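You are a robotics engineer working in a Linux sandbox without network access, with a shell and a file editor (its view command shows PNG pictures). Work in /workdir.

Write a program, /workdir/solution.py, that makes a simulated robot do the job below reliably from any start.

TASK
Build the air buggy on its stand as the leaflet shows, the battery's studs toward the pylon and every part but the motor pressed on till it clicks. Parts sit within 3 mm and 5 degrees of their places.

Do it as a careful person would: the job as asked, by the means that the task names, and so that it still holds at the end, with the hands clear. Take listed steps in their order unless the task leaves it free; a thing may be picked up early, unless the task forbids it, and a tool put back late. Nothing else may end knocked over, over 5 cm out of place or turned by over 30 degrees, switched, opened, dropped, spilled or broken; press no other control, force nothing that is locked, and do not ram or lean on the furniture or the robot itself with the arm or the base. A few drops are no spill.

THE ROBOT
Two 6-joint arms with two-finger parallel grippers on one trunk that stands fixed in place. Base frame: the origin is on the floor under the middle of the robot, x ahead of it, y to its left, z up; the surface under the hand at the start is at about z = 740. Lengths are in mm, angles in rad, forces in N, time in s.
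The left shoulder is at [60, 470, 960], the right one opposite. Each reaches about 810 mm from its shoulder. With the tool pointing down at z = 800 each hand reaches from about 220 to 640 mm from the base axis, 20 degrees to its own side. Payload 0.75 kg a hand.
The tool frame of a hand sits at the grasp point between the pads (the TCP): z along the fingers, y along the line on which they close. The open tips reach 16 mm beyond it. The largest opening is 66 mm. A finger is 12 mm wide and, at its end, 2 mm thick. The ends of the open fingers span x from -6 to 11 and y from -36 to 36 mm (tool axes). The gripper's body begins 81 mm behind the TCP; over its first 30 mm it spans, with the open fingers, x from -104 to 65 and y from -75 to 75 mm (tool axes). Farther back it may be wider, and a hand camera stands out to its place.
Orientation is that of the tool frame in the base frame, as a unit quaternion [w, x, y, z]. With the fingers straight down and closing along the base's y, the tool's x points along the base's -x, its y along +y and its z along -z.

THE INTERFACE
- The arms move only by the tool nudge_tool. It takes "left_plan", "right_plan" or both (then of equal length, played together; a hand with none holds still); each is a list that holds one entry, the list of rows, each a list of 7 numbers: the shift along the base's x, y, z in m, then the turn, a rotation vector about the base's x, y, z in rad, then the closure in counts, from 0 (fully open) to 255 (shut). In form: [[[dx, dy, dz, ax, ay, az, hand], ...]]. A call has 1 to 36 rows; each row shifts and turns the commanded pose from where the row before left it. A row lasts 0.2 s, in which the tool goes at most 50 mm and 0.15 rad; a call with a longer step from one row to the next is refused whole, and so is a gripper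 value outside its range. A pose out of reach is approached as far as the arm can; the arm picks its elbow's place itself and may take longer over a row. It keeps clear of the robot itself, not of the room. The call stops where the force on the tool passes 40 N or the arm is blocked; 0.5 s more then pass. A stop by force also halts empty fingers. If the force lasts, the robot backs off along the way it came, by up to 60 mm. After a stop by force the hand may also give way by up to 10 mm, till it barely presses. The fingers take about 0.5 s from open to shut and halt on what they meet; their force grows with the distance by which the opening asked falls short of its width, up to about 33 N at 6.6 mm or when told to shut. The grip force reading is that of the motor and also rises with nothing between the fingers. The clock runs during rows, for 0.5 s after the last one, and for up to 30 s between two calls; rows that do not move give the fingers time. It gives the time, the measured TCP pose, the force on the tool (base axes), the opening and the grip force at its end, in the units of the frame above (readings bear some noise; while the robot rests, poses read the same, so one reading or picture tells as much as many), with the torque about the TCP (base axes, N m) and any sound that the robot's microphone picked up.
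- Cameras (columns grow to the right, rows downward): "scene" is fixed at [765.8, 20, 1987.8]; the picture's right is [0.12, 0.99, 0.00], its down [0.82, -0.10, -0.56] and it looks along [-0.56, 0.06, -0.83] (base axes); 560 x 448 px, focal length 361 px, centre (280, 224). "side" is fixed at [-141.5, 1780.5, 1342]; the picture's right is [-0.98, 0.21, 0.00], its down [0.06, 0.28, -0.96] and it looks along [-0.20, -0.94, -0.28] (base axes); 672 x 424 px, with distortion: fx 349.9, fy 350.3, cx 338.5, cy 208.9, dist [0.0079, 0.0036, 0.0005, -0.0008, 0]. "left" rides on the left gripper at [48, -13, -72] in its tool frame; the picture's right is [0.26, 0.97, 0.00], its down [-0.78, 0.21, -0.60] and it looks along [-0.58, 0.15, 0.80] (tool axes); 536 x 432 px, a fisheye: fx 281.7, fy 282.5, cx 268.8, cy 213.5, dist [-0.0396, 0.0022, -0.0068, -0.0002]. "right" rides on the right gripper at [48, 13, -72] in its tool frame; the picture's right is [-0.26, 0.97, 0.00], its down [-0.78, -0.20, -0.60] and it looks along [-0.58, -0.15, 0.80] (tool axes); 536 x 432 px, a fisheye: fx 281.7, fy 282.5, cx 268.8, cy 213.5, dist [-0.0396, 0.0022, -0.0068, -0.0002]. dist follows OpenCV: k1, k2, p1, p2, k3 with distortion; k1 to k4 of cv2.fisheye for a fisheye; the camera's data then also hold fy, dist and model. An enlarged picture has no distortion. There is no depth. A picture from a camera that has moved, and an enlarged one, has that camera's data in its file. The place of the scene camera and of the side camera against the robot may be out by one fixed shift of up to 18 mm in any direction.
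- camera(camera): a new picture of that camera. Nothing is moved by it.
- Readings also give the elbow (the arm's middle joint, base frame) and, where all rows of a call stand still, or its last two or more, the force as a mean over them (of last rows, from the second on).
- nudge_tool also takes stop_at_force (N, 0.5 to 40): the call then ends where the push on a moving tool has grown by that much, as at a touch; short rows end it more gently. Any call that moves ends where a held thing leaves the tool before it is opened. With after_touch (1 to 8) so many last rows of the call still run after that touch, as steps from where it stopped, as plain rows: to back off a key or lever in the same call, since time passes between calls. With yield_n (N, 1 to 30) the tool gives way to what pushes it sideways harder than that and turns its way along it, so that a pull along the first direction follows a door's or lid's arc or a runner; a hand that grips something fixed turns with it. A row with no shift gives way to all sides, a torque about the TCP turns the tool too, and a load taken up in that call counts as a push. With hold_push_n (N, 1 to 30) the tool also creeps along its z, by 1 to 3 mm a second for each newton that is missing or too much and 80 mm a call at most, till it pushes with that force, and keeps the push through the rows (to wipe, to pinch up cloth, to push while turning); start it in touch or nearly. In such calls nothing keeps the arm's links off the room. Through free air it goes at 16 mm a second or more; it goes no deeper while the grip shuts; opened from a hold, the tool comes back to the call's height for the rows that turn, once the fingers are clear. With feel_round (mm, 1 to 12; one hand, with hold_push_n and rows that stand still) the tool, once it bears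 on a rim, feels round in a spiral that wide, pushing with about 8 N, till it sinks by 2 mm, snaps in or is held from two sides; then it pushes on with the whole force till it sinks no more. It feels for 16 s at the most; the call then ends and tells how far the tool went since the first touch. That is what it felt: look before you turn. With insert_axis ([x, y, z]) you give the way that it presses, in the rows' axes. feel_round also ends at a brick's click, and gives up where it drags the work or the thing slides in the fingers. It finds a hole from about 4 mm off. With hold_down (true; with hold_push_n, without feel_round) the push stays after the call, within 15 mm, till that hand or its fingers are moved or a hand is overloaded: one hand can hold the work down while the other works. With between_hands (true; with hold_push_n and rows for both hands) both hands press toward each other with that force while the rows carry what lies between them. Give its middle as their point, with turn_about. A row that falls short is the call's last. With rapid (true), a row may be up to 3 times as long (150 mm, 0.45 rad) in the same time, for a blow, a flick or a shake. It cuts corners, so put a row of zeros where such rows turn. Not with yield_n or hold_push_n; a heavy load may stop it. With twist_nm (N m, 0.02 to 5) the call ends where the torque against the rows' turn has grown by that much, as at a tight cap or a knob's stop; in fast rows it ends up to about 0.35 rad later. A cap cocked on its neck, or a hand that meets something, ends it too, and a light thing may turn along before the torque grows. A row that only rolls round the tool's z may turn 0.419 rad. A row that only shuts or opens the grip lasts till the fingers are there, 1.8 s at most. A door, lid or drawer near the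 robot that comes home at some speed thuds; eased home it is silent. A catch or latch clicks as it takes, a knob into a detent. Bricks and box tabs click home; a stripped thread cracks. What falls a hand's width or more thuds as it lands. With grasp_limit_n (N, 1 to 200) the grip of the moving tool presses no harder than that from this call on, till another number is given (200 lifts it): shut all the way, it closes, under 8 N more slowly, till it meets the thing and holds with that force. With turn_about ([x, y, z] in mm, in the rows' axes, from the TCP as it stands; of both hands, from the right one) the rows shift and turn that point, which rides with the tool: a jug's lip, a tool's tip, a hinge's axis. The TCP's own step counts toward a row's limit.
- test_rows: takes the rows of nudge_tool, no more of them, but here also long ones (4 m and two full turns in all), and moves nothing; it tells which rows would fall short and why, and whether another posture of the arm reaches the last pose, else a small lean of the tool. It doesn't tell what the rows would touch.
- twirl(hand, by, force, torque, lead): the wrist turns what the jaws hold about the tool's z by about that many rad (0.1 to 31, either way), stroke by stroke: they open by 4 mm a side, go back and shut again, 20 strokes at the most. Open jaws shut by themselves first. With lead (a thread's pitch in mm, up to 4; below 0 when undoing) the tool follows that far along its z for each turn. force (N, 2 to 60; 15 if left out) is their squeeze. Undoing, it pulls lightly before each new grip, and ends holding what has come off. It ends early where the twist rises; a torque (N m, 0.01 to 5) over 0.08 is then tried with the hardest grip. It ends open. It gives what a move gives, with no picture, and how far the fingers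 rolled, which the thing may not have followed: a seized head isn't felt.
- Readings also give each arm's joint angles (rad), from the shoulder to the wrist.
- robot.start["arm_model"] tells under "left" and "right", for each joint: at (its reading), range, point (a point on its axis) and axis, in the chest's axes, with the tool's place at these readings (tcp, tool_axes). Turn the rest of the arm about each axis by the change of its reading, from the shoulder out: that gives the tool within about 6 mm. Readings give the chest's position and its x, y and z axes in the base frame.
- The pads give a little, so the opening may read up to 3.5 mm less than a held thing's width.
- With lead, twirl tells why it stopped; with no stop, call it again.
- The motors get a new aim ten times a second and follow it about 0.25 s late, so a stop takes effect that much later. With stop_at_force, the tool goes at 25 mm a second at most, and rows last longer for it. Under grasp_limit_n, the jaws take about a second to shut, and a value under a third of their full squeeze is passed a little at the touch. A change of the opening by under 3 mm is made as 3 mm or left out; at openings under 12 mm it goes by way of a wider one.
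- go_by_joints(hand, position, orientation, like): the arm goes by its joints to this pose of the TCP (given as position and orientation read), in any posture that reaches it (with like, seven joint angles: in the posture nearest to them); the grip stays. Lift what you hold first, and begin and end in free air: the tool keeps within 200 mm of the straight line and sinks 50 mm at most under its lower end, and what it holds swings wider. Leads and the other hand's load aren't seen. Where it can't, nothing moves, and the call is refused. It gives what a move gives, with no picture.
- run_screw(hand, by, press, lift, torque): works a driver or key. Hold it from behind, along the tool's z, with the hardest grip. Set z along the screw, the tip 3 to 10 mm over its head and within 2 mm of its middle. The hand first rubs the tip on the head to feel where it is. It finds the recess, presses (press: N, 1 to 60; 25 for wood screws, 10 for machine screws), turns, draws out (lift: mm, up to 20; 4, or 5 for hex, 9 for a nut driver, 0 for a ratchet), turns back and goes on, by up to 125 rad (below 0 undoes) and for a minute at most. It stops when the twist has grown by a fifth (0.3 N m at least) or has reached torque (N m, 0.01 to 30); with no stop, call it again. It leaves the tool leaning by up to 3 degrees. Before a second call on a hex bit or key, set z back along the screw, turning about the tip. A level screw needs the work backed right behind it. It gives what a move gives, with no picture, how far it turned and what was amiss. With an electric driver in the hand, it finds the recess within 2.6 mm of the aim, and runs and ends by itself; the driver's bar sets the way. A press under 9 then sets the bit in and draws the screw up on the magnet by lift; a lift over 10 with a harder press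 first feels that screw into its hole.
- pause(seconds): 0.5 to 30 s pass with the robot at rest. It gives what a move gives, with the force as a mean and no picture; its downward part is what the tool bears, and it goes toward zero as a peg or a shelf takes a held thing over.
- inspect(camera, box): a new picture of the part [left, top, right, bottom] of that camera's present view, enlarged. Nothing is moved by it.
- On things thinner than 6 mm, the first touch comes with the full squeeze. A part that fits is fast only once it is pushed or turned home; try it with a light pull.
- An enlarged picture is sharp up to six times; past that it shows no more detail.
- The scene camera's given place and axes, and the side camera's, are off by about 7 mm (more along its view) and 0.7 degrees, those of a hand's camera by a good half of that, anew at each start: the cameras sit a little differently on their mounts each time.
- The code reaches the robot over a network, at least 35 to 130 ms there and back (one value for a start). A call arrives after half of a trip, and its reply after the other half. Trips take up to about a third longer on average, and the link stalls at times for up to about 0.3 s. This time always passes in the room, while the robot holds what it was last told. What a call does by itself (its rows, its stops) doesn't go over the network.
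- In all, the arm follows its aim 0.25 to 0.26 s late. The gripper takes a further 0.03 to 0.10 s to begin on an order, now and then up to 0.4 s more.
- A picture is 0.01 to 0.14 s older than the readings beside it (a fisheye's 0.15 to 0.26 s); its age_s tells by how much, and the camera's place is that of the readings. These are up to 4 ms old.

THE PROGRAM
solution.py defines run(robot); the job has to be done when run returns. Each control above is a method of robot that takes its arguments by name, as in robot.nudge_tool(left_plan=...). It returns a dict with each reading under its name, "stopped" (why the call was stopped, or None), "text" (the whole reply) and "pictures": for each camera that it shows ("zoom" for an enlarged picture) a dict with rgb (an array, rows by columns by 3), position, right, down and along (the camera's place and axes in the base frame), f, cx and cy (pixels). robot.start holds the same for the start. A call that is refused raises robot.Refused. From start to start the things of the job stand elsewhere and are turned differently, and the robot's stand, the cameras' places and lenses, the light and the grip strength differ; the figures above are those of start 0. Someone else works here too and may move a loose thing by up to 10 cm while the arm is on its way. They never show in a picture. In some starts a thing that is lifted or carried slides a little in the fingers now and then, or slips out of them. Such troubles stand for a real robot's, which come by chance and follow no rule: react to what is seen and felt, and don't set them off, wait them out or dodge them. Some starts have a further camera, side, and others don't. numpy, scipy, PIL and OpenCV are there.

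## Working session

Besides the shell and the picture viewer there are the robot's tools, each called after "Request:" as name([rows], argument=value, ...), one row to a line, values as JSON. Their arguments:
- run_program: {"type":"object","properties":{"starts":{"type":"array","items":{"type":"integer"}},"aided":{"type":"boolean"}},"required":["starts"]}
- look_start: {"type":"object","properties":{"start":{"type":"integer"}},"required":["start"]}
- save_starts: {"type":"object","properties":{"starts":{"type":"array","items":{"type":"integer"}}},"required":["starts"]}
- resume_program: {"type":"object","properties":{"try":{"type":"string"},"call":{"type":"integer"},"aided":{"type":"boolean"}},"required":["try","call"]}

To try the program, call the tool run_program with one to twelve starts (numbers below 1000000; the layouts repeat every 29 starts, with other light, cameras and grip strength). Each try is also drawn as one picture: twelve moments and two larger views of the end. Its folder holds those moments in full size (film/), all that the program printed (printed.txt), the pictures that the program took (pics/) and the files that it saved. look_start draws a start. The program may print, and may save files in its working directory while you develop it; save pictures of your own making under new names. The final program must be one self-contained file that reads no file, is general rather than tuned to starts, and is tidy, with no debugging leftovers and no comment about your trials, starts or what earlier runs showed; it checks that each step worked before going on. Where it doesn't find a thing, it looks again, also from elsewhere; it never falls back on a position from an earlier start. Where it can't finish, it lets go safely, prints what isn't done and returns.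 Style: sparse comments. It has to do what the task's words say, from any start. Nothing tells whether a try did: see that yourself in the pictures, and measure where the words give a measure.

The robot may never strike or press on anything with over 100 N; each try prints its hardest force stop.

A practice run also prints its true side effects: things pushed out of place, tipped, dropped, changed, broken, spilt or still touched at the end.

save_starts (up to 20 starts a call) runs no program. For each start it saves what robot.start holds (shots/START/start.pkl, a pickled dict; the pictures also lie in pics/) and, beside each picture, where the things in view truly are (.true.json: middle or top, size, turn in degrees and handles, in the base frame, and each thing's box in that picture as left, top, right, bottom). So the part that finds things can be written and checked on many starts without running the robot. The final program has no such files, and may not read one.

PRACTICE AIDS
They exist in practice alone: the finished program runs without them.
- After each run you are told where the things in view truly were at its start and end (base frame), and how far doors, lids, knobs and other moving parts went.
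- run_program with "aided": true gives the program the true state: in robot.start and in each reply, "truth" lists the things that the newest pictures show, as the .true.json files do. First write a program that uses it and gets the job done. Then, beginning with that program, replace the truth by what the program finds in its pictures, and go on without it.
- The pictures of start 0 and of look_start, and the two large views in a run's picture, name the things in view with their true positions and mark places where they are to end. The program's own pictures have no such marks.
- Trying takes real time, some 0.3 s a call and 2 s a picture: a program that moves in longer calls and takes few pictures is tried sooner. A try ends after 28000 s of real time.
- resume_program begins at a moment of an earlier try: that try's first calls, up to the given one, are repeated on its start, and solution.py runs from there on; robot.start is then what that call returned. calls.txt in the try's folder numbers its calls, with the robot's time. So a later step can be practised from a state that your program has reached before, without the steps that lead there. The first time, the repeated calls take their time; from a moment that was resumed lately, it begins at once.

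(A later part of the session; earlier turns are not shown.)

```bash
cd /workdir; cat dev/e_arm.py dev/f_plan.py
```

```text
# ---------------------------------------------------------------- moving an arm

STIFFNESS = np.array([55, 290, 265, 150, 175, 20]) * 1000.
PLAY = np.array([2, 14, 5, 2.5, 3, 3]) / 1000
OPEN, LEAD = 66, 66


class Stopped(Trouble):
    pass


class Arm:
    """One arm: its calibration, and moves that allow for the sag and the friction of its joints."""

    def __init__(self, robot, name):
        self.robot, self.name, self.partner, self.lost = robot, name, None, True
        self.shoulder = np.array([60, -470 * SIDE[name], 960.])
        self.flips = np.array([SIDE[name], 1, 1, SIDE[name], 1, SIDE[name]])
        self.offsets, self.base = np.zeros(6), self.shoulder.copy()
        self.sag, self.side, self.closure, self.clicks = np.array([0, -0.02, 0, 0, 0, 0]), np.zeros(6), 0, 0
        self.read(robot.start)
        self.lens = robot.start['pictures'].get(name) or robot.camera(camera=name)['pictures'][name]
        axes = Rotation.from_matrix(np.array([self.lens[k] for k in ('right', 'down', 'along')]).T).as_matrix()
        self.mount = inverse(chain(self.shoulder, self.q)[0]) @ pose(self.lens['position'], axes)
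        self.home = pose([230, -400 * SIDE[name], 1010], np.diag([-1, 1, -1]))

    def read(self, reply):
        q = np.delete(reply[self.name + '_joint angles'], 2) * self.flips
        slope = jacobian(self.shoulder, q)[:3]
        miss = reply[self.name + '_position'] - chain(self.shoulder, q)[0][:3, 3]
        self.q = q + slope.T @ np.linalg.solve(slope @ slope.T + 1e4 * np.eye(3), miss)
        self.width = reply[self.name + '_grip_width']
        self.force = np.array(reply.get(self.name + '_mean force', reply[self.name + '_force']))

    def call(self, control, **arguments):
        """Calls the robot. A stop or a row that falls short leaves it unsure where the commands stand."""
        try:
            reply = getattr(self.robot, control)(**arguments)
        except self.robot.Refused as refusal:
            self.aim, self.lost = self.q + self.sag, True
            raise Stopped(f'a move of the {self.name} arm was refused: {refusal}') from None
        for arm in (self, self.partner):
            arm.read(reply)
        self.clicks += any(word in reply['text'].partition('heard:')[2] for word in ('snap', 'click'))
        trace(self, reply)  #dev
        if reply['stopped']:
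            for arm in (self, self.partner):
                arm.aim, arm.lost = arm.q, True
            raise Stopped(f'the {self.name} arm was stopped: {reply["stopped"]}')
        if 'out of reach' in reply['text']:
            self.aim, self.lost = self.q + self.sag, True
            raise Stopped(f'the {self.name} arm fell short')

    def pose_at(self, q):
        return chain(self.base, q + self.offsets)[0]

    def joints(self, tools):
        return joints_for(self.base, tools) - self.offsets

    @property
    def tool(self):
        return self.pose_at(self.q)

    @property
    def camera(self):
        return self.tool @ self.mount

    def jump(self, tool):
        """Goes through free air to a commanded pose, which also tells where the command stands."""
        self.aim = self.joints(tool) + self.sag
        aim = chain(self.shoulder, self.aim)[0]
        self.call('go_by_joints', hand=self.name, position=aim[:3, 3].tolist(), like=np.insert(self.aim * self.flips, 2, 0).tolist(),
                  orientation=np.roll(Rotation.from_matrix(aim[:3, :3]).as_quat(), 1).tolist())
        self.side, self.lost = np.zeros(6), False

    def send(self, aims):
        rows, last = [], chain(self.shoulder, self.aim)[0]
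        for aim in aims:
            step = gap(last, chain(self.shoulder, aim)[0])
            for q in np.linspace(self.aim, aim, int(max(size(step[:3]) / 40, size(step[3:]) / 0.125)) + 2)[1:]:
                tool = chain(self.shoulder, q)[0]
                rows.append([*(gap(last, tool) * [.001, .001, .001, 1, 1, 1]).round(9).tolist(), self.closure])
                last = tool
            self.aim = aim
        for k in range(0, len(rows), 36):
            self.call('nudge_tool', **{self.name + '_plan': [rows[k:k + 36]]})

    def follow(self, path):
        aims, last = [], self.q
        for q in path:
            self.side = np.clip(self.side + (q - last) / 0.002, -1, 1)
            aims.append(q + self.sag + PLAY * self.side)
            last = q
        self.send(aims + aims[-1:])
        self.sag += 0.4 * np.clip(self.aim - self.q - self.sag - PLAY * self.side, -0.02, 0.02)

    def slide(self, goal, pace=8):
        """A straight move that slows toward its end."""
        start = self.tool
        step = gap(start, goal)
        share = np.linspace(0, 1, int(1.5 * max(size(step[:3]), 200 * size(step[3:])) / pace) + 3)[1:]
        path = self.joints([shifted(start, step * s) for s in 1 - (1 - share) ** 1.5])
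        if np.isnan(path).any():
            raise Trouble(f'the {self.name} arm cannot reach that far')
        self.follow(path)

    def miss(self, goal, point):
        tool = self.tool
        return np.r_[carry(goal, point) - carry(tool, point), gap(tool, goal)[3:]]

    def correct(self, goal, point, way, slack):
        """One small step toward the goal. The point of the tool frame counts most, and less along the way."""
        weight = np.kron(np.diag([1., 20]), np.eye(3))
        weight[:3, :3] -= (1 - slack) * np.outer(way, way)
        slope = weight @ jacobian(self.base, self.q + self.offsets, point)
        miss, lag = weight @ self.miss(goal, point), self.aim - self.q - self.sag
        effort = np.array([10., 10, 10, 5, 5, 1])
        step = np.linalg.solve(slope.T @ slope + np.diag(effort ** 2), slope.T @ miss)
        if step[1] * lag[1] < 0.3 * PLAY[1] * abs(step[1]) and abs(step[1]) < 0.004:
            effort[1] = 2000
            step = np.linalg.solve(slope.T @ slope + np.diag(effort ** 2), slope.T @ miss)
        moving, sign = np.abs(step) * size(slope.T) > 0.15, np.sign(step)
        lag = np.where(moving, sign * np.clip(sign * lag, 0.6 * PLAY, 2 * PLAY + 0.008), lag)
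        self.side = np.where(moving, sign, self.side)
        self.send([self.q + 0.85 * step + self.sag + lag] * 2)

    def settle(self, goal, point=PAD, way=Z, across=0.35, along=0.8, tries=10):
        for _ in range(tries + 1):
            miss = self.miss(goal, point)
            ahead = miss[:3] @ way
            if size(miss[:3] - ahead * way) < across and abs(ahead) < along and size(miss[3:]) < 1.2 * DEG:
                return True
            self.correct(goal, point, way, 1 if abs(ahead) > along else 0.3)
        return False

    def lower(self, goal):
        """Sinks toward the goal in small steps, till it is there or something is in the way."""
        heights = [np.inf, np.inf, -self.miss(goal, PAD)[2]]
        while 1 < heights[-1] < heights[-3] - 1:
            self.correct(raised(goal, max(heights[-1] - 4, 0) * Z), PAD, Z, 1)
            heights.append(-self.miss(goal, PAD)[2])

    def bear(self, force, point, goal):
        """Presses with the force at the point of the tool frame, keeps the goal's attitude and gives way sideways.

        The waist is so soft that a level push takes a long lead of the command. A little force across the
        push shortens that lead, and what exceeds LEAD is given only for a moment.
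        """
        slope = jacobian(self.base, self.q + self.offsets, point)
        give, across = slope[:3, 0] * size(slope[:3, 0]) / STIFFNESS[0], unit(np.cross(force, Z))
        if abs(give @ force) > LEAD:
            force = force - across * np.clip((give @ force - LEAD * np.sign(give @ force)) / (give @ across), -6.5, 6.5)
        back = np.linalg.pinv(slope, 1e-5)
        self.side = np.clip(back[:, :3] @ unit(force) / 0.001, -1, 1)
        upright = back[:, 3:] @ np.clip(gap(self.tool, goal)[3:], -DEG, DEG) * 0.7
        rest, lead = self.q + upright + self.sag + PLAY * self.side, slope[:3].T @ force / STIFFNESS
        share = next((s for s in np.arange(1, 0, -0.02) if size(gap(self.tool, self.pose_at(rest + s * lead))[:3]) < LEAD + 4), 0)
        held = rest + share * lead
        steps = int(size(slope[:3] @ (held - self.aim)) / 12) + 1
        self.send([*np.linspace(self.aim, held, steps + 1)[1:], *[rest + lead] * (2 if share < 1 else 0), held])

    def grip(self, width):
        closure = int(np.clip(round((OPEN - width) * 255 / OPEN), 0, 255))
        if closure != self.closure:
            self.closure = closure
            self.send([self.aim] * 3)

    def fingers(self, body=True):
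        return hand(round(2 * self.width) / 2, body)

    def photograph(self, points, margin):
        """An enlarged picture round the points, or None if they are out of view."""
        self.send([self.aim])
        seen = carry(inverse(self.camera), points)
        seen = seen[seen[:, 2] > 0.4 * size(seen)]
        if not len(seen):
            return None
        flat = seen[:, :2] / seen[:, 2:]
        half = max(np.ptp(flat, axis=0).max() / 2 + margin / seen[:, 2].mean(), 0.14)
        square = (flat.min(0) + flat.max(0)) / 2 + half * np.array([(-1, -1), (-1, 1), (1, -1), (1, 1)])
        lens = self.lens
        matrix = np.array([[lens['f'], 0, lens['cx']], [0, lens['fy'], lens['cy']], [0, 0, 1.]])
        u, v = np.sort(cv2.fisheye.distortPoints(square[None], matrix, np.array(lens['dist'], float))[0].T)
        left, top, right, bottom = np.clip([u[1], v[1], u[2], v[2]], 0, np.tile(lens['rgb'].shape[1::-1], 2)).round().astype(int).tolist()
        if min(right - left, bottom - top) < 24:
            return None
        return Picture(self.robot.inspect(camera=self.name, box=[left, top, right, bottom])['pictures']['zoom'], self.camera)


# ---------------------------------------------------------------- choosing poses and ways

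ATTITUDES = np.array([spin(lean * DEG * (turn(Z * way * DEG) @ X)) @ spin(Z * roll * DEG) @ spin(Y * np.pi)
                      for lean in (0, 15, 30, 40, 48, 55, 62) for way in range(0, 360, 20 if lean else 360) for roll in range(0, 360, 20)])
YAWS = turns(Z, 24)
PLATFORM = 215, 875


def strain(arm, tools):
    """How awkward the tool poses are for the arm; infinite where it cannot work."""
    q = arm.joints(tools)
    cost = (((1.05 - q[..., 2]).clip(0) / 0.25) ** 2 + ((0.8 - q[..., 4]).clip(0) / 0.3) ** 2 + 0.3 * q[..., 3] ** 2
            + 0.03 * q[..., 5] ** 2 + 2 * (1 + tools[..., 2, 2]) ** 2)
    fine = ((q > LOWEST + 0.15) & (q < HIGHEST - 0.15)).all(-1) & (q[..., 4] > 0.3) & (np.abs(q[..., 3]) < 2.4)
    return np.where(fine, cost, np.inf)


def effort(arm, tools, floor):
    """The strain of working at the tool poses, with room to lift the hand, its body clear of floor and platform."""
    body = np.vstack([s.points for s in hand(50).solids[:4]])
    cost = np.full(tools.shape[:-2], np.inf)
    down = tools[..., 2, 2] < 0.1
    cost[down] = strain(arm, tools[down])
    fine = np.isfinite(cost)
    x, z = (tools[fine][:, i, :3] @ body.T + tools[fine][:, i, 3:] for i in (0, 2))
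    free = (z > np.where(x < PLATFORM[0], PLATFORM[1], floor + 1)).all(1)
    cost[fine] = np.where(free, np.maximum(cost[fine], strain(arm, raised(tools[fine], 28 * Z))), np.inf)
    return cost


@functools.cache
def grips(kind, every):
    """Tool poses in the part's frame that hold it, with their widths and costs: the usual ones, or every one."""
    found = []
    for site in [*kind.sites, *(kind.spares if every else ())]:
        middle, axis, width, cost = site
        first = unit(np.cross(axis, kind.way if abs(kind.way @ axis) < 0.5 else Y))
        body = kind.bulk if any(site is s for s in kind.sites) else kind.shape
        for angle, y in itertools.product(range(0, 360, 10), (axis, -axis)):
            z = turn(axis * angle * DEG) @ first
            grip = pose(middle, np.c_[np.cross(y, z), y, z]) @ pose(-PAD)
            fingers = [(hand(min(width + extra, OPEN)), grip) for extra in (1.5, 8)]
            if (every or min(middle[2] - kind.shape.middle[2], z[2]) < 0.3) and clearance(fingers, [(body, pose())], 1) > 0.1:
                found.append((grip, width, cost))
    return [np.array(column) for column in zip(*found)]


def grounded(kind, rotations):
    """The poses in which the part, turned so, touches the floor with its middle above the origin."""
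    return np.array([pose(-np.r_[r[:2] @ kind.shape.middle, (kind.shape.points @ r[2]).min()], r) for r in rotations])


def uprightness(kind, at):
    return (kind.twins[:, :3, :3] @ at[2, :3] @ kind.stored[2, :3]).max()


@functools.cache
def rests(kind):
    """The poses above the mat in which the part can lie, most stable first, without their twins."""
    solids = kind.shape.solids
    hull = ConvexHull(kind.shape.points - np.average([s.middle for s in solids], 0, [s.volume for s in solids]))
    found = []
    for k in np.argsort(-hull.equations[:, 3]):
        down, corner = hull.equations[k, :3], hull.points[hull.simplices[k]]
        if (np.linalg.solve(corner.T, down) > -1e-3).all() and all((kind.twins[:, :3, :3] @ down @ d).max() < 0.96 for d in found):
            found.append(down)
    return grounded(kind, [Rotation.align_vectors([-Z], [down])[0].as_matrix() for down in found])


def smooth(a, b, pace):
    """Joint angles from a to b, starting and ending gently."""
    length = max(size((b - a)[:3] * [550, 550, 350]) / pace, np.abs(b - a)[3:].sum() / 0.11)
    share = np.linspace(0, 1, int(1.3 * length) + 3)[1:, None]
    return a + (b - a) * (share - 0.6 * np.sin(2 * np.pi * share) / (2 * np.pi))


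def balls(arm, tools, width):
    """Centres and radii of balls that cover the hand and the forearm at the tool poses."""
    fingers = [(x, s * (width / 2 + y), z, r) for s in (-1, 1) for x, y, z, r in ((3, 3, 6, 10), (1, 10, -17, 18), (0, 18, -52, 31))]
    body = [(0, y, -103, 36) for y in (-52, -26, 0, 26, 52)] + [(-76, 0, -110, 42), (-42, 0, -110, 40), (46, 0, -94, 36), (0, 0, -150, 48)]
    fixed = np.array(fingers + body)
    centres = tools[..., None, :3, 3] + fixed[:, :3] @ np.swapaxes(tools[..., :3, :3], -1, -2)
    waist, lift = np.moveaxis(joints_for(arm.base, tools)[..., :2], -1, 0)
    out, up = UPPER[0] * np.cos(lift) + UPPER[2] * np.sin(lift), UPPER[2] * np.cos(lift) - UPPER[0] * np.sin(lift)
    elbow, wrist = arm.base + np.stack([out * np.cos(waist), out * np.sin(waist), up], -1), tools[..., :3, 3] - HAND * tools[..., :3, 2]
    return np.concatenate([centres, np.linspace(wrist, elbow, 6, axis=-2)], -2), np.r_[fixed[:, 3], [46] * 6]


def apart(first, second):
    return (size(first[0][..., None, :] - second[0]) - first[1][:, None] - second[1]).min((-1, -2))


class Blocked(Trouble):
    pass


def detour(arm, start, end, clear, floor):
    """Joint postures that lead from start to end, found by growing random clear ways from both; or None."""
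    random, trees = np.random.default_rng(0), ([[start]], [[end]])
    for k in range(400):
        mine, theirs = trees[k % 2], trees[1 - k % 2]
        path = mine[random.integers(len(mine))]
        q = path[-1] + random.uniform(0.3, 1.5) * random.normal([0, -0.06, 0, 0, 0, 0], [0.1, 0.08, 0.1, 0.15, 0.15, 0.3])
        if np.isfinite(effort(arm, arm.pose_at(q)[None], floor)[0]) and clear(path[-1], q):
            mine.append([*path, q])
            nearest = min(theirs, key=lambda p: size(p[-1] - q))
            if clear(q, nearest[-1]):
                return [*path, q, *nearest[::-1]][::1 - 2 * (k % 2)]
    return None


def route(arm, goal, load, obstacles, other, floor):
    """The lowest clear way through the joints to the goal. The load is a list of (shape, pose in the tool frame)."""
    def bodies(q):
        tool = arm.pose_at(q)
        return [(shape, tool @ at) for shape, at in [(arm.fingers(), pose()), *load]]

    def room(q):
        return min(clearance(bodies(q), obstacles, 20), apart(balls(arm, arm.pose_at(q), arm.width), other))

    def lowest(q):
        return min(carry(at, shape.points)[:, 2].min() for shape, at in bodies(q))

    def lifted(q, height):
        for _ in range(3):
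            q = q - np.eye(6)[1] * max(0, height - lowest(q)) / size(arm.pose_at(q)[:2, 3] - arm.base[:2])
        return q

    def clear(a, b):
        return size(a - b) < 1e-4 or all(room(q) >= min(14, *(m + 200 * size(q - e) for m, e in zip(margins, (start, end))))
                                         for q in smooth(a, b, 12))

    def outside(q):
        """A posture in the open, straight out from q."""
        tool, here = arm.pose_at(q), room(q)
        options = [(min(here, 17) + 3 * min(here, 6), q)]
        for way in [Z, -tool[:3, 2], *(unit(Z + 0.7 * yaw[:3, 0]) for yaw in YAWS[::3])] if here < 17 else ():
            path = arm.joints([raised(tool, distance * way) for distance in range(6, 61, 9)])
            rooms = [-99] if np.isnan(path).any() else [room(p) for p in path]
            if min(rooms) > min(here, 4) - 1:
                options.append((min(rooms[-1], 17) + 3 * min(*rooms, 6), path[-1]))
        return max(options, key=lambda o: o[0])[1]

    def arch(swings):
        for swing, rise in itertools.product(swings, (0, 15, 30, 45, 60, 80, 110, 150)):
            height, aside = min(lowest(start), lowest(end)) + rise, np.eye(6)[0] * swing * -SIDE[arm.name]
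            posts = [start, *(lifted(q, height) for q in (start, start + aside, end + aside, end)), end]
            if all(clear(a, b) for a, b in zip(posts[1:], posts[2:-1])) and clear(*posts[:2]) and clear(*posts[-2:]):
                return posts
        return None

    first, last = arm.q, arm.joints(goal)
    if np.isnan(last).any() or room(last) < -12:
        raise Blocked(f'the {arm.name} arm cannot get there')
    for tight in (False, True):
        start, end = (outside(q) if tight else q for q in (first, last))
        margins = [min(0.8 * r, r) - 1 for r in (room(start), room(end))]
        posts = (arch((0, 0.12, 0.25)) or detour(arm, start, end, clear, floor)) if tight else arch([0])
        if tight: note('detour', arm.name, posts and len(posts), np.array([room(first), *margins, room(last)]))  #dev
        if posts:
            legs = [(first, start, 12), *((a, b, 30) for a, b in zip(posts, posts[1:])), (end, last, 12)]
            return np.vstack([smooth(a, b, pace) for a, b, pace in legs if size(a - b) > 1e-4] + [[last]])
    raise Blocked(f'the {arm.name} arm finds no free way')


def retreat(tool, way=0):
    return unit(Z - tool[:3, 2] - way)


def crowding(tool, opening, obstacles, least, way=0):
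    room = min(clearance([(hand(min(opening, OPEN)), raised(tool, back * retreat(tool, way)))], obstacles, 5 + back / 5) - back / 5
               for back in (0, 12))
    return np.inf if room < least else ((5 - room) / 2.5) ** 2


class Bearing:
    """The poses in which an arm can bear down with its shut fingers on one of the spots, and their costs."""

    def __init__(self, arm, spots, costs, floor, obstacles):
        tips = (TIP + corners(4.9, 2, [0])) @ np.swapaxes(ATTITUDES[:, :3, :3], 1, 2)
        reach = np.c_[tips[..., :2].mean(1), tips[..., 2].min(1)]
        tools = np.concatenate([raised(ATTITUDES, spot - reach) for spot in spots])
        cost = 0.4 * effort(arm, tools, floor) + np.repeat(costs, len(ATTITUDES))
        order = np.argsort(cost)[:np.isfinite(cost).sum()]
        self.arm, self.tools, self.cost, self.obstacles, self.extra = arm, tools[order], cost[order], obstacles, {}
        self.centres, self.radii = balls(arm, self.tools, 0)

    def crowded(self, k):
        if k not in self.extra:
            self.extra[k] = crowding(raised(self.tools[k], 5 * Z), 0, self.obstacles, 3.6)
        return self.extra[k]

    def beside(self, other):
        """The cost and the tool pose of the best of them that keeps clear of the other arm's balls."""
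        best = np.inf, None
        for first in range(0, len(self.cost), 150):
            if self.cost[first] > best[0] - 0.3 or len(self.extra) > 900:
                break
            room = apart((self.centres[first:first + 150], self.radii), other)
            cost = self.cost[first:first + 150] + np.where(room < 6, np.inf, ((36 - room).clip(0) / 16) ** 2)
            for k in np.argsort(cost):
                if cost[k] < best[0] and cost[k] + self.crowded(first + k) < best[0]:
                    best = cost[k] + self.crowded(first + k), self.tools[first + k]
        return best


def first_move(arms, kind, choice, starts, stops, seats, tolls, floor, hindrance, held):
    """The cheapest chain of grips that takes a part from one of the starts, by way of stops, to one of the seats.

    choice are the grips; tolls are the seats' own costs; hindrance(arm, tool, width, start, seat) is the cost of what
    lies round a hand; held is the (arm, grip, width, cost of seating with it) that has the part already, if any.
    Returns the chain's cost and its first move: the start, the arm, the tool's pose and opening there, the part's
    next pose, and whether that is a seat.
    """
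    frames, widths, costs = choice
    if held:
        frames, widths, costs = np.r_[frames, [held[1]]], np.r_[widths, held[2]], np.r_[costs, 0]
    places = np.array([*starts, *stops, *seats])
    tools = places[:, None, None] @ (kind.twins @ frames[:, None])
    table, checked = np.array([effort(arm, tools, floor) for arm in arms]), set()
    if held:
        table[:, len(places) - len(seats):, -1] += held[3]
        table[:, 0] = np.inf
        table[arms.index(held[0]), 0, -1, 0] = 0
        checked.add((arms.index(held[0]), 0, len(frames) - 1, 0))
    least = table.min(3)
    toll = np.r_[[np.inf] * len(starts), [6] * len(stops), tolls]
    seated = np.arange(len(places)) >= len(places) - len(seats)
    while True:
        value = np.where(seated, 0, np.inf)
        for _ in range(4 if len(stops) else 1):
            onward = least + (value + toll)[:, None]
            total = least + (costs + onward.min(1))[:, None]
            value = np.where(seated, 0, total.min((0, 2)))
        start = here = value[:len(starts)].argmin()
        if not np.isfinite(value[start]):
            return np.inf, None
        moves, known = [], len(checked)
        while not seated[here] and len(moves) < 4:
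            a, g = np.unravel_index(total[:, here].argmin(), total[:, here].shape)
            there = onward[a, :, g].argmin()
            ends = [(a, p, g, table[a, p, g].argmin()) for p in (here, there)]
            moves.append((start, arms[a], tools[ends[0][1:]], widths[g], places[there] @ kind.twins[ends[1][3]], seated[there]))
            for end in set(ends) - checked:
                p = end[1]
                checked.add(end)
                table[end] += hindrance(arms[a], tools[end[1:]], widths[g], p if p < len(starts) else start, places[p] if seated[p] else None)
                least[a, p, g] = table[a, p, g].min()
            here = there
        if len(checked) == known:
            note('chain', [(m[1].name, np.round(np.arccos(-m[2][2, 2]) / DEG), m[3], m[4][:3, 3].round()) for m in moves], known)  #dev
            return value[start], moves[0]
```

```bash
cd /workdir; cat dev/c_models.py; cat dev/z_debug.py; cat dev/x_drop.txt; cat lg2
```

```text
# ---------------------------------------------------------------- the kit

MAT, TABLE = -32, -57


def chassis():
    solids = [block(28, (-98, 85), (-4.6, 0)), *frame(16, 26.8, 2.5, 0, 8, 1.2), *frame(13.2, 10.2, 2.8, 0, 12, 1.2, 62),
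              block(37.5, 31, (MAT, -4.6), True), block(23, 50, (MAT, -4.6), True)]
    for s in (-1, 1):
        solids += [lathe([(2.5, 0), (2.5, 9.2), (1.7, 10)], (s * 16, -89)), lathe([(6.8, 0), (6.8, 11)], (s * 7, -54)),
                   block((s * 29, s * 37), 25, (-4.6, 1), True)]
        for y in (-58, 58):
            solids += [lathe([(2, s * 30), (2, s * 39.4), (1.4, s * 40)], (y, -10), 0, 16),
                       lathe([(4, s * 28), (4, s * 30)], (y, -10), 0, 16),
                       block((s * 24, s * 28), (y - 7, y + 7), (-15, -4.6), True)]
    return Shape(solids, [(ring(3.37, 11, (s * 7, -54)), Z) for s in (-1, 1)])


def wheel():
    tyre = lathe([(19.2, -6.5), (21, -5), (21, 5), (19.2, 6.5)], axis=0, sides=48, dull=True)
    rings = ((15, -1), (15, 1), (5, -1), (3.3, -1), (4.5, 1))
    return Shape([tyre], [(ring(r, s * 6.5, axis=0), s * X) for r, s in rings])


def battery():
    body = Solid(corners(13.25, (-24, 21), (0, 16)) + corners(12.05, (-22.8, 19.8), [17.2]))
    return Shape([body] + [lathe([(3.2, 21), (3.2, 24)], (x, 8.2), 1) for x in (-6.3, 6.3)])


def cab():
    roof = Solid(corners(17, (-16, 27), [21]) + corners(15, (-4, 25), [36]))
    lines = [(ring(4.2, 47, (0, 11)), Z),
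             ([(-14, -14.7, 22.9), (14, -14.7, 22.9), (13, -5.9, 33.9), (-13, -5.9, 33.9)], unit(np.array([0, -5, 4])))]
    lines += [([(s * 16.75, -9, 24), (s * 16.75, 21, 24), (s * 15.45, 20, 34), (s * 15.45, -2, 34)], s * X) for s in (-1, 1)]
    return Shape([block(18.65, 29.5, (0, 21)), roof, lathe([(7, 36), (7, 47)], (0, 11))], lines)


def switch():
    return Shape([bevelled(13, 8, 0, 12.7, 1), lathe([(5, 12.7), (5, 15.7), (4, 16.7)])]
                 + [lathe([(1.4, -10), (2, -9.4), (2, 0)], (x, 0), sides=16) for x in (-7, 7)])


def bumper():
    return Shape([block(30, 7, (0, 13.5))], [(ring(2.85, z, (x, 0)), normal) for x in (-16, 16) for z, normal in ((13.5, Z), (0, -Z))])


def pylon():
    head = Solid(corners(10, 7, [40]) + corners(12.9, 15.5, (44, 47)))
    return Shape([block(10, 7, (0, 40)), head, *walls(0, 12.9, 2.6, 12.9, 47, 53, 1.2), *walls(1, 15.5, 2.6, 12.9, 47, 51, 1)])


def motor():
    def section(y, bevel):
        angles = np.linspace(-1, 1, 9) * np.arcsin((7.5 - bevel) / (10 - bevel))
        return [(s * (10 - bevel) * np.cos(a), y, (10 - bevel) * np.sin(a)) for a in angles for s in (-1, 1)]

    can = Solid(section(-12.6, 0.9) + section(-11.7, 0) + section(11.7, 0) + section(12.6, 0.9))
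    return Shape([can, lathe([(3, 12.6), (3, 14)], axis=1, sides=16), lathe([(1, 14), (1, 22)], axis=1, sides=12)],
                 [([(-6, -7.6, s * 7.5), (6, -7.6, s * 7.5)], s * Z) for s in (-1, 1)])


def clamp():
    return Shape([bevelled(15.5, 8, 13.2, 17.2, 1.2)] + [block((s * 15.5, s * 13), 8, (0, 13.2)) for s in (-1, 1)])


def beacon():
    dome = [(6.2 * np.cos(a), 16.7 + 7.1 * np.sin(a)) for a in np.linspace(0, 1.156, 6)]
    return Shape([lathe([(7, 0), (7, 10.8)]), lathe([(6.2, 10.8), *dome]), lathe([(1.4, -10), (2, -9.4), (2, 0)], sides=16)])


def propeller():
    stations = np.array([(5.8, 3, 1.4), (8.7, 4.95, 2.5), (12.6, 7.3, 2.95), (16.5, 9, 2.85), (20.4, 9.45, 2.9), (23.8, 8.3, 2.9),
                         (26.5, 6.2, 2.85), (28.45, 3.55, 1.8)])
    solids = [lathe([(6, 2.5), (6, 15), (5, 16)], axis=1), lathe([(3.3, 0), (3.3, 2.5)], axis=1, sides=16)]
    lines = [(ring(2.4, 0, axis=1), -Y)]
    for k in range(3):
        lead, trail = (carry(spin(Y * k * 120 * DEG), stations[:, [1, 2, 0]] * [s, s, 1] + 7.5 * Y) for s in (1, -1))
        lines += [(np.vstack([lead, trail[::-1]]), Y), (np.vstack([lead, trail[::-1]]) - 1.5 * Y, -Y)]
        inner = [0.9 * a + 0.1 * b for a, b in ((lead, trail), (trail, lead))]
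        solids += [Solid([edge[j] - t * Y for edge in inner for j in (i, i + 1) for t in (0.3, 1.2)], True) for i in range(len(lead) - 1)]
    return Shape(solids, lines)


def turns(axis, count):
    return np.array([spin(axis * 2 * np.pi * k / count) for k in range(count)])


class Kind:
    """A kind of part.

    It goes on along `way` and is guided over the last `travel` mm, while the other hand bears down on the work
    with the force `steady`. `twins` are the turns that leave it looking the same. `sites` are the (middle, axis,
    width, cost) of its grips, which keep out of `sweep`; `spares` serve only to turn it over. It is laid out in the pose `stored` above the mat, maybe
    in a holder.
    """

    def __init__(self, name, shape, colour, seats, travel, sites, way=-Z, twins=turns(Z, 1), stored=pose(), holder=None,
                 steady=0, sweep=(), spares=()):
        self.name, self.shape, self.colour, self.seats, self.travel, self.sites = name, shape, colour, seats, travel, sites
        self.way, self.twins, self.stored, self.holder, self.steady = way, twins, stored, holder and Shape(holder), steady
        self.bulk, self.spares = Shape([*shape.solids, *sweep]) if sweep else shape, spares


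def tube(radius, height, x=0):
    return lathe([(radius, -height), (radius, -0.2)], (x, 0), sides=16, plain=True)


CHASSIS = Kind('chassis', chassis(), 'wood', [], 0, [], stored=pose(-MAT * Z))
WHEEL = Kind('wheel', wheel(), 'red', [pose((s * 36.7, y, -10), turn(Z * np.pi * (s < 0))) for s in (1, -1) for y in (-58, 58)], 10,
             [((x, 0, z), Y, 42, c) for x, z, c in ((0, 1, 0), (2, 1, .2), (2, 3, .4), (3.5, 3, .9), (2, 6, 1.5), (4, 4.5, 1.5),
                                                    (5.5, 4.5, 2.2), (4, 6, 2.5), (6, 2, 2.5), (6, 6, 4), (-3, 0, 1))],
             way=-X, twins=turns(X, 24), stored=pose(21 * Z), holder=[block(10, 12, (-21, -13), True), block(7, 17, (-21, -17.5), True)], steady=20)
BATTERY = Kind('battery', battery(), 'purple', [pose()], 8,
               [((0, -1.5, z), X, 26.5, c) for z, c in ((8.6, 0), (13, .2), (15, .6), (16.5, 1.5))]
               + [((0, -1.5, 8.6), Z, 17.2, 1)],
               spares=[((x, 0, 8.2), Y, 48, 2) for x in (-6.3, 6.3)] + [((0, y, z), X, 26.5, 1) for y in (-12, 10) for z in (5, 11)])
CAB = Kind('cab', cab(), 'teal', [pose()], 8,
           [((0, y, z), X, 37.3, c) for y, z, c in ((0, 12, 0), (0, 16, .3), (-12, 14, 1), (12, 14, 1))]
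           + [((0, 0, 14), Y, 59, 3)], spares=[((0, y, 6), X, 37.3, 1) for y in (-20, 20)])
SWITCH = Kind('switch', switch(), 'red', [pose((0, -54, 11))], 10,
              [((0, 0, z), axis, w, c) for axis, w in ((X, 26), (Y, 16)) for z, c in ((6, 0), (8.5, .3), (10.5, 1))],
              twins=turns(Z, 2), stored=pose(11.3 * Z), holder=[tube(7, 11.3, x) for x in (-7, 7)], spares=[((0, 3.5, 4), X, 26, 1)])
BUMPER = Kind('bumper', bumper(), 'white', [pose((0, -89, 0))], 10,
              [((0, 0, z), Y, 14, c) for z, c in ((6.75, 0), (9, .3), (11, 1))] + [((0, 0, 6.75), Z, 13.5, 1), ((0, 0, 8), X, 60, 4)],
              twins=turns(Z, 2), steady=22, spares=[((0, 3, z), X, 60, 4) for z in (3.5, 10)] + [((0, 0, 3), Y, 14, 1)])
PYLON = Kind('pylon', pylon(), 'blue', [pose((0, 62, 0))], 12,
             [((0, 0, 47), X, 25.8, 0), ((0, 0, 46.5), Y, 31, 0), ((0, 0, 28), X, 20, 0), ((0, 0, 24), Y, 14, 0)],
             twins=turns(Z, 2), holder=[block(15.7, 12.7, (0, 12), True)])
MOTOR = Kind('motor', motor(), 'red', [pose((0, 62, 54.5))], 6,
             [((0, 0, z), X, 20, c) for z, c in ((0, 0), (2.5, .2), (4, .6), (5.5, 2))] + [((0, 0, 0), Z, 15, 2)],
             twins=turns(Y, 2), stored=pose(15.3 * Z), holder=[block(10, 12, (-15.3, -7.6), True)],
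             spares=[((7, 0, z), Y, 25.2, 2) for z in (-3, 3)] + [((0, y, 2), X, 20, 1) for y in (-7, 7)])
CLAMP = Kind('clamp', clamp(), 'yellow', [pose((0, 62, 48.8))], 4.2,
             [((0, 0, z), X, 31, c) for z, c in ((12, 0), (8.6, .5))] + [((x, 0, 11), Y, 16, 3) for x in (-11, 11)],
             twins=turns(Z, 2))
BEACON = Kind('beacon', beacon(), 'red', [pose((0, 11, 47))], 10,
              [((0, 0, z), X, 14, c) for z, c in ((6, 0), (8, .3), (10, 1))],
              twins=turns(Z, 24), stored=pose(11.3 * Z), holder=[tube(8.3, 11.3)])
PROPELLER = Kind('propeller', propeller(), 'orange', [pose((0, 76, 54.5), turn(Y * 90 * DEG))], 8,
                 [((0, y, 0), turn(Y * a * DEG) @ X, 12, c) for a in range(0, 60, 15) for y, c in ((13.3, 0), (14, .2), (14.7, .6), (15.7, 1.6))],
                 way=-Y, twins=turns(Y, 3), stored=pose(12 * Z, turn(X * 90 * DEG)),
                 holder=[lathe([(4, -12), (4, -0.2)], axis=1, sides=16, plain=True)], steady=22,
                 sweep=[lathe([(28.5, 4), (28.5, 10)], axis=1, plain=True)], spares=[((0, 6.8, 20), unit(np.array([9.45, 2.9, 0])), 19.8, 3)])
LEAFLET = [WHEEL] * 4 + [BATTERY, CAB, SWITCH, BUMPER, PYLON, MOTOR, CLAMP, PROPELLER, BEACON]
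BOARD = block((-150, 140), 300, (TABLE, MAT), True)
ROOM = Shape([BOARD, block(600, 700, (TABLE - 50, TABLE), True), Solid(corners((160, 400), 250, [TABLE]) + corners((280, 400), 250, [190]), True)])

PAD, TIP = np.array([3.5, 0, 13]), np.array([3.5, 0, 16])


@functools.cache
def hand(opening, body=True):
    """The gripper in its tool frame, with a margin round its body; only the fingers' ends have edges to look for."""
    solids = [block(35, 82, (-130, -74), True), block((-111, 72), 35, (-145, -74), True),
              block((30, 76), 38, (-110, -68), True), block(40, 55, (-230, -125), True)] if body else []
    for s in (-1, 1):
        tip, knee, root = (np.array(corners(xs, (s * (opening / 2 + a), s * (opening / 2 + b)), [z])) for xs, a, b, z in
                           (((-1.4, 8.4), -0.15, 2, 16), ((-13.9, 15.8), 3.4, 17.8, -20), ((-30, 28), 8, 31, -70)))
        solids += [Solid(np.vstack([tip, knee])), Solid(np.vstack([knee, root]), True)]
    return Shape(solids)


import sys as _sys, time as _time, pickle as _pickle
_T0 = _time.time(); _LOG = open('log.txt', 'w'); _N = [0, 0]; _TR = open('trace.pkl', 'wb')
np.set_printoptions(precision=2, suppress=True, linewidth=200)
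def note(*a):
    print(f'[{_C[0]} p{_N[0]} {_time.time() - _T0:.0f}s]', *[f'{x:.2f}' if isinstance(x, float) else x for x in a], file=_LOG, flush=True)
def trace(arm, reply):
    _N[1] += 1
    if hasattr(arm, 'aim'): _pickle.dump((_C[0], arm.name, _sys._getframe(3).f_code.co_name, arm.aim, arm.q, arm.sag.copy(), arm.force, arm.width), _TR); _TR.flush()
    t = reply['text']
    if reply['stopped'] or any(w in t for w in ('sound', 'click', 'thud', 'short', 'slid', 'slip', 'hear')):
        note('TEXT', ' | '.join(l for l in t.split('\n') if not l.startswith(('left_', 'right_', 'chest', 'time_s', 'truth', 'left joints', 'right joints')))[:400])
def shown(fit, at, score):
    im = cv2.resize(np.ascontiguousarray(fit.picture.rgb), None, fx=1.25, fy=1.25, interpolation=cv2.INTER_CUBIC)
    _, px, n, l = fit.trace(at, fit.samples(at))
    for p in px: cv2.circle(im, tuple(int(v) for v in ((p + .5) * 1.25 - .5) * 16), 10, (255, 0, 255), -1, cv2.LINE_AA, 4)
    im = np.ascontiguousarray(im[::-1, ::-1, ::-1]); cv2.putText(im, f'p{_N[0]} c{_C[0]} {score:.2f}', (4, 16), 0, .55, (0, 0, 255), 2)
    cv2.imwrite(f'f{_N[0]:03d}.jpg', im, [1, 85]); _N[0] += 1

_C = [0]
class Counted:
    def __init__(self, robot): self._r = robot
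    def __getattr__(self, name):
        v = getattr(self._r, name)
        if name in ('start', 'Refused'): return v
        def call(**k):
            _C[0] += 1
            return v(**k)
        return call
_KINDS = {k.name: k for k in LEAFLET}
def _pack(v):
    if isinstance(v, Part): return ('P', {k: _pack(x) for k, x in v.__dict__.items()})
    if isinstance(v, Kind): return ('K', v.name)
    if isinstance(v, Shape): return ('H', next(k.name for k in LEAFLET if k.holder is v))
    if isinstance(v, list): return ('L', [_pack(x) for x in v])
    if isinstance(v, tuple): return ('T', [_pack(x) for x in v])
    return ('V', v)
def _unpack(v):
    t, x = v
    if t == 'P':
        p = Part(None, None, True); p.__dict__.update({k: _unpack(y) for k, y in x.items()}); return p
    return _KINDS[x] if t == 'K' else _KINDS[x].holder if t == 'H' else [_unpack(y) for y in x] if t == 'L' else tuple(_unpack(y) for y in x) if t == 'T' else x
def checkpoint(b, name=''):
    state = dict(calls=_C[0], arms=[{k: (dict(v, rgb=np.zeros(v['rgb'].shape[:2] + (0,))) if k == 'lens' else v) for k, v in a.__dict__.items() if k not in ('robot', 'partner')} for a in b.arms],
                 held=[_pack(b.held[a]) for a in b.arms], rest={k: _pack(v) for k, v in b.__dict__.items() if k not in ('arms', 'held', 'buggy', 'robot')})
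    _pickle.dump(state, open(f'ck{_C[0]}.pkl', 'wb')); note('CHECKPOINT', _C[0], name)
def restore(robot, cls):
    import base64
    state = _pickle.loads(base64.b64decode(_STATE))
    b = cls.__new__(cls); b.arms = [Arm.__new__(Arm) for _ in range(2)]
    for a, d in zip(b.arms, state['arms']): a.lost = False; a.__dict__.update(d); a.robot = robot; a.partner = b.arms[a is b.arms[0]]
    b.held = {a: _unpack(h) for a, h in zip(b.arms, state['held'])}
    b.__dict__.update({k: _unpack(v) for k, v in state['rest'].items()})
    for k, v in dict(lost_at=None, in_doubt=False, shunned=[], decoys=[]).items(): b.__dict__.setdefault(k, v)
    b.buggy = joined([(CHASSIS.shape, pose())] + [p.body() for p in b.mounted]); _C[0] = state['calls']
    return b
_STATE = None
_run, _Builder = run, Builder
def run(robot):
    global Builder
    if _STATE: Builder = lambda r: restore(r, _Builder)
    _run(Counted(robot))
_rng = np.random.default_rng(); _PENDING = {k: 0 for k in LEAFLET}
_ALL = [WHEEL, BATTERY, CAB, SWITCH, BUMPER, PYLON, PYLON, MOTOR, MOTOR, CLAMP, CLAMP, PROPELLER, PROPELLER, BEACON, BEACON]
for _k in _rng.choice(len(_ALL), 4, replace=False): _PENDING[_ALL[_k]] = 1
_mount, _fit = Builder.mount, Builder.fit
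def _dmount(self, arm, place):
    kind = self.held[arm].kind
    if _PENDING[kind]:
        _PENDING[kind] -= 1
        self.park(arm.partner); other = arm.partner
        if arm.lost: arm.jump(arm.tool)
        goal = raised(self.aim(arm, inverse(self.chassis) @ place), hover(kind, place[:3, :3] @ kind.way))
        path = route(arm, goal, self.load(arm), self.obstacles(), balls(other, other.tool, other.width), self.floor)
        arm.follow(path[:max(1, int(len(path) * _rng.uniform(0.05, 0.95)))])
        note('DROP', kind.name, carry(inverse(self.chassis) @ arm.tool, self.held[arm].middle()))
        arm.grip(arm.width + 7); arm.send([arm.aim] * 4); arm.grip(0); self.see_held(arm)
    _mount(self, arm, place)
Builder.mount = _Builder.mount = _dmount
#!/bin/bash
# lg2 RUN [from] [to] [hide]
awk -v a=${2:-0} -v b=${3:-99999} '{n=substr($1,2)+0} n>=a&&n<=b' runs/$1*/log.txt | grep -v -E "chain|${4:-zzzz}" | sed -E 's/np.float64//g; s/ +/ /g; s/\[ /[/g; s/ \]/]/g' | cut -c1-${W:-125}
```

```bash
cd /workdir; ls runs | tail -14; grep -n -E "CHECKPOINT|DROP|TROUBLE|buggy|review|GAVE|DONE|seated" runs/042_start104/log.txt | sed -E 's/np.float64//g; s/ +/ /g; s/\[ /[/g; s/ \]/]/g' | cut -c1-130 | tail -90
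```

```text
041_start77
041_start78
042_start100
042_start101
042_start102
042_start103
042_start104
042_start105
042_start106
042_start107
042_start108
042_start109
042_start110
042_start111
162:[338 p159 532s] buggy 0.73 [0.34 -0.19 0.12 0.2 0.23 1.39]
167:[352 p162 553s] buggy 0.78 [0.36 -0.06 -0.12 0.16 0.15 1.43]
185:[369 p164 575s] seated 1 -0.30 [-0.01 0.27 -0.37] [0.04 0.36 -0.19] [0.9 -0.1 -1.1]
186:[377 p165 588s] buggy 0.83 [0.3 -0.25 -0.11 -0.02 0.01 1.4]
188:[379 p166 589s] CHECKPOINT 379 wheel
200:[402 p169 630s] buggy 0.78 [0.23 0.01 0.26 -0.1 -0.2 1.34]
203:[419 p172 649s] buggy 0.80 [0.86 0.07 0.29 -0.12 -0.25 1.36]
220:[436 p174 671s] seated 1 -3.16 [0.02 -0.9 -1.75] [-0.23 -0.5 2.46] [-1.9 -2.1 -1.8]
221:[444 p175 682s] buggy 0.85 [0.29 -0.51 0.31 -0.21 -0.09 -1.2]
223:[446 p176 683s] CHECKPOINT 446 battery
236:[475 p207 705s] DROP battery [-34.2 -157.15 48.47]
237:[480 p207 707s] TROUBLE the battery is not in the fingers as it should be
238:[487 p208 710s] review 0.71 [-0.19 -0.7 -0.14 -0.09 0.02 -1.24]
253:[522 p241 739s] buggy 0.80 [0.18 -0.74 -0.04 0.02 -0.11 -1.21]
255:[527 p244 745s] buggy 0.80 [0.37 -0.66 0.24 0.05 -0.16 -1.18]
272:[544 p246 758s] seated 1 -0.38 [0.4 0.28 0.] [0.02 -0.19 0.01] [-1. -0.8 -0.5]
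273:[549 p247 767s] buggy 0.76 [0.27 -0.75 0.08 0.02 -0.04 -0.93]
275:[551 p248 769s] CHECKPOINT 551 cab
296:[600 p255 817s] buggy 0.82 [0.15 -0.62 0.24 -0.03 -0.14 -0.93]
298:[605 p258 822s] buggy 0.81 [0.19 -0.64 0.18 -0.02 -0.17 -0.95]
315:[622 p260 834s] seated 1 0.11 [0.09 0.31 -0.] [-0.02 0.3 -0.01] [-1.2 -0.6 -1.5]
316:[627 p261 842s] buggy 0.82 [0.21 -0.69 0.01 -0.02 -0.19 -0.77]
318:[629 p262 844s] CHECKPOINT 629 switch
328:[647 p265 862s] buggy 0.75 [0.01 -0.8 0.21 0.09 -0.14 -0.78]
330:[652 p268 868s] buggy 0.76 [0.11 -0.99 0.26 0.11 -0.18 -0.76]
347:[669 p270 877s] seated 1 0.58 [-0.74 -0.83 -0.] [0.16 0.03 -0.28] [-0.7 -0.5 0.7]
348:[674 p271 890s] buggy 0.78 [0.66 -0.16 0.23 0.16 -0.18 -0.24]
350:[676 p272 891s] CHECKPOINT 676 bumper
360:[693 p275 909s] buggy 0.78 [0.57 -0.07 0.29 0.12 -0.07 -0.1]
363:[707 p278 924s] buggy 0.73 [0.49 0. 0.28 0.14 -0.01 -0.04]
374:[718 p280 934s] seated 1 -0.45 [0.03 0.15 0.] [0.02 0.06 0.17] [0.2 -0.3 0.3]
375:[726 p281 951s] buggy 0.78 [-0.21 0.35 0.39 0.03 -0.06 -0.03]
377:[728 p282 952s] CHECKPOINT 728 pylon
387:[749 p284 973s] DROP pylon [4.79 66.55 93.32]
388:[754 p284 975s] TROUBLE the pylon is not in the fingers as it should be
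389:[761 p285 981s] review 0.66 [0.05 0.42 0.24 0.04 -0.1 -0.14]
406:[809 p322 1113s] review 0.74 [0.52 0.24 0.16 0.04 -0.02 -0.83]
438:[890 p375 1244s] buggy 0.76 [0.66 -0.07 -0.16 -0.13 -0.27 -0.69]
440:[895 p378 1252s] buggy 0.77 [0.68 0.12 -0.21 -0.07 -0.28 -0.7]
454:[909 p380 1266s] seated 1 0.22 [1.14 1.85 -0.] [0.49 -0.27 -0.21] [2.5 -0.5 -0.4]
455:[914 p381 1276s] buggy 0.78 [-0.01 -0.86 0.09 -0. -0.28 -0.41]
457:[916 p382 1277s] CHECKPOINT 916 motor
467:[935 p384 1296s] DROP motor [36.73 -62.9 88.35]
468:[940 p384 1299s] TROUBLE the motor is not in the fingers as it should be
469:[947 p385 1305s] review 0.75 [-0.33 -1.09 -0.32 -0.09 -0.18 -0.43]
492:[991 p441 1356s] buggy 0.52 [0.16 0.33 0.67 -1.95 0. -0.37]
498:[996 p445 1366s] buggy 0.45 [0.37 0.93 1.32 -3.62 -0.1 -0.71]
504:[1001 p450 1377s] buggy 0.77 [-1.47 6.78 6.41 -7.62 0.22 -3.08]
515:[1019 p457 1411s] TROUBLE the motor is not where it was
516:[1026 p458 1420s] review 0.73 [-1.28 5.95 5.33 -6.82 0.16 -2.83]
534:[1075 p501 1466s] buggy 0.78 [-1.01 6.14 5.3 -6.65 -0.01 -2.85]
536:[1080 p504 1472s] buggy 0.78 [-1.05 6.25 5.29 -6.66 0. -2.83]
548:[1093 p506 1485s] TROUBLE the left arm was stopped: stopped in row 6 (left hand): the held thing left the tool; the commanded 
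549:[1097 p506 1487s] CHECKPOINT 1097 clamp
559:[1127 p509 1514s] buggy 0.76 [-0.92 8.01 5.39 -6.5 0.3 -1.49]
561:[1132 p512 1519s] buggy 0.76 [-0.75 7.89 5.43 -6.51 0.24 -1.48]
577:[1148 p514 1530s] seated 1 0.40 [-0.52 3.8 -0.43] [0.07 -0.37 -0.04] [-0.8 0. 1.4]
578:[1153 p515 1536s] buggy 0.76 [0.41 4.86 5.68 -6.37 0.1 -0.91]
580:[1155 p516 1537s] CHECKPOINT 1155 propeller
602:[1202 p522 1578s] DROP propeller [-73.01 72.8 77.11]
603:[1207 p522 1580s] TROUBLE the propeller is not in the fingers as it should be
604:[1216 p523 1587s] review 0.72 [-0.15 5.01 5.63 -6.41 0.06 -0.97]
620:[1283 p560 1649s] review 0.72 [0.22 5.21 5.61 -6.42 -0.01 -1.11]
635:[1342 p596 1696s] review 0.70 [0.17 5.07 5.46 -6.5 0.01 -1.16]
650:[1405 p633 1748s] review 0.72 [0.35 5.28 5.65 -6.46 0.01 -1.11]
665:[1465 p669 1803s] review 0.70 [0.23 5.54 5.52 -6.47 0.02 -1.16]
680:[1524 p706 1854s] review 0.72 [0.09 5.39 5.61 -6.46 0.04 -1.14]
695:[1589 p742 1907s] review 0.69 [-0.26 5.51 5.05 -6.59 0.09 -1.1]
710:[1646 p778 1955s] review 0.69 [-0.21 5.35 5.14 -6.57 0.08 -1.14]
725:[1702 p814 2002s] review 0.70 [0.42 5.64 5.35 -6.55 -0. -1.18]
735:[1728 p849 2025s] TROUBLE the propeller is not where it was
736:[1736 p850 2032s] review 0.71 [-0.11 5.88 5.56 -6.43 0.05 -1.21]
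752:[1795 p887 2079s] review 0.72 [-0.2 6.09 5.27 -6.36 0.08 -1.15]
767:[1860 p923 2123s] review 0.70 [0.48 5.96 5.42 -6.5 -0.01 -1.31]
782:[1918 p959 2160s] review 0.71 [-0.01 6.24 5.37 -6.46 0.04 -1.25]
797:[1982 p995 2206s] review 0.70 [0.12 6.02 5.34 -6.57 0.05 -1.28]
812:[2043 p1031 2242s] review 0.72 [-0.06 6.28 5.58 -6.48 0.08 -1.31]
827:[2107 p1067 2290s] review 0.70 [0.35 6.08 5.61 -6.58 -0.02 -1.24]
842:[2166 p1103 2331s] review 0.72 [0.25 6.49 5.71 -6.51 -0.02 -1.27]
857:[2232 p1139 2385s] review 0.72 [-0.2 6.49 5.33 -6.58 0.08 -1.3]
873:[2275 p1172 2420s] buggy 0.56 [0.11 6.7 5.11 -6.48 -0.09 -1.17]
876:[2289 p1175 2434s] buggy 0.58 [0.74 6.93 4.93 -6.45 -0.09 -1.09]
891:[2304 p1177 2454s] seated 1 -0.72 [0.84 0.01 0.24] [-0.88 -0.99 -1.19] [-1.2 0.7 0.]
892:[2312 p1178 2467s] buggy 0.61 [0.78 6.87 5.21 -6.34 -0.32 -0.8]
894:[2314 p1179 2469s] CHECKPOINT 2314 beacon
904:[2342 p1182 2492s] buggy 0.72 [0.76 6.86 5.28 -6.47 -0.06 -0.85]
906:[2347 p1185 2497s] buggy 0.72 [0.69 6.53 5.32 -6.49 -0.01 -0.87]
919:[2360 p1188 2506s] seated 1 -0.75 [-0.47 0.65 -0.07] [0.1 -0.24 -0.05] [-1. -0.1 2.4]
920:[2365 p1189 2515s] buggy 0.74 [0.52 5.9 5.21 -6.52 -0.02 -1.09]
922:[2367 p1190 2516s] DONE
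```

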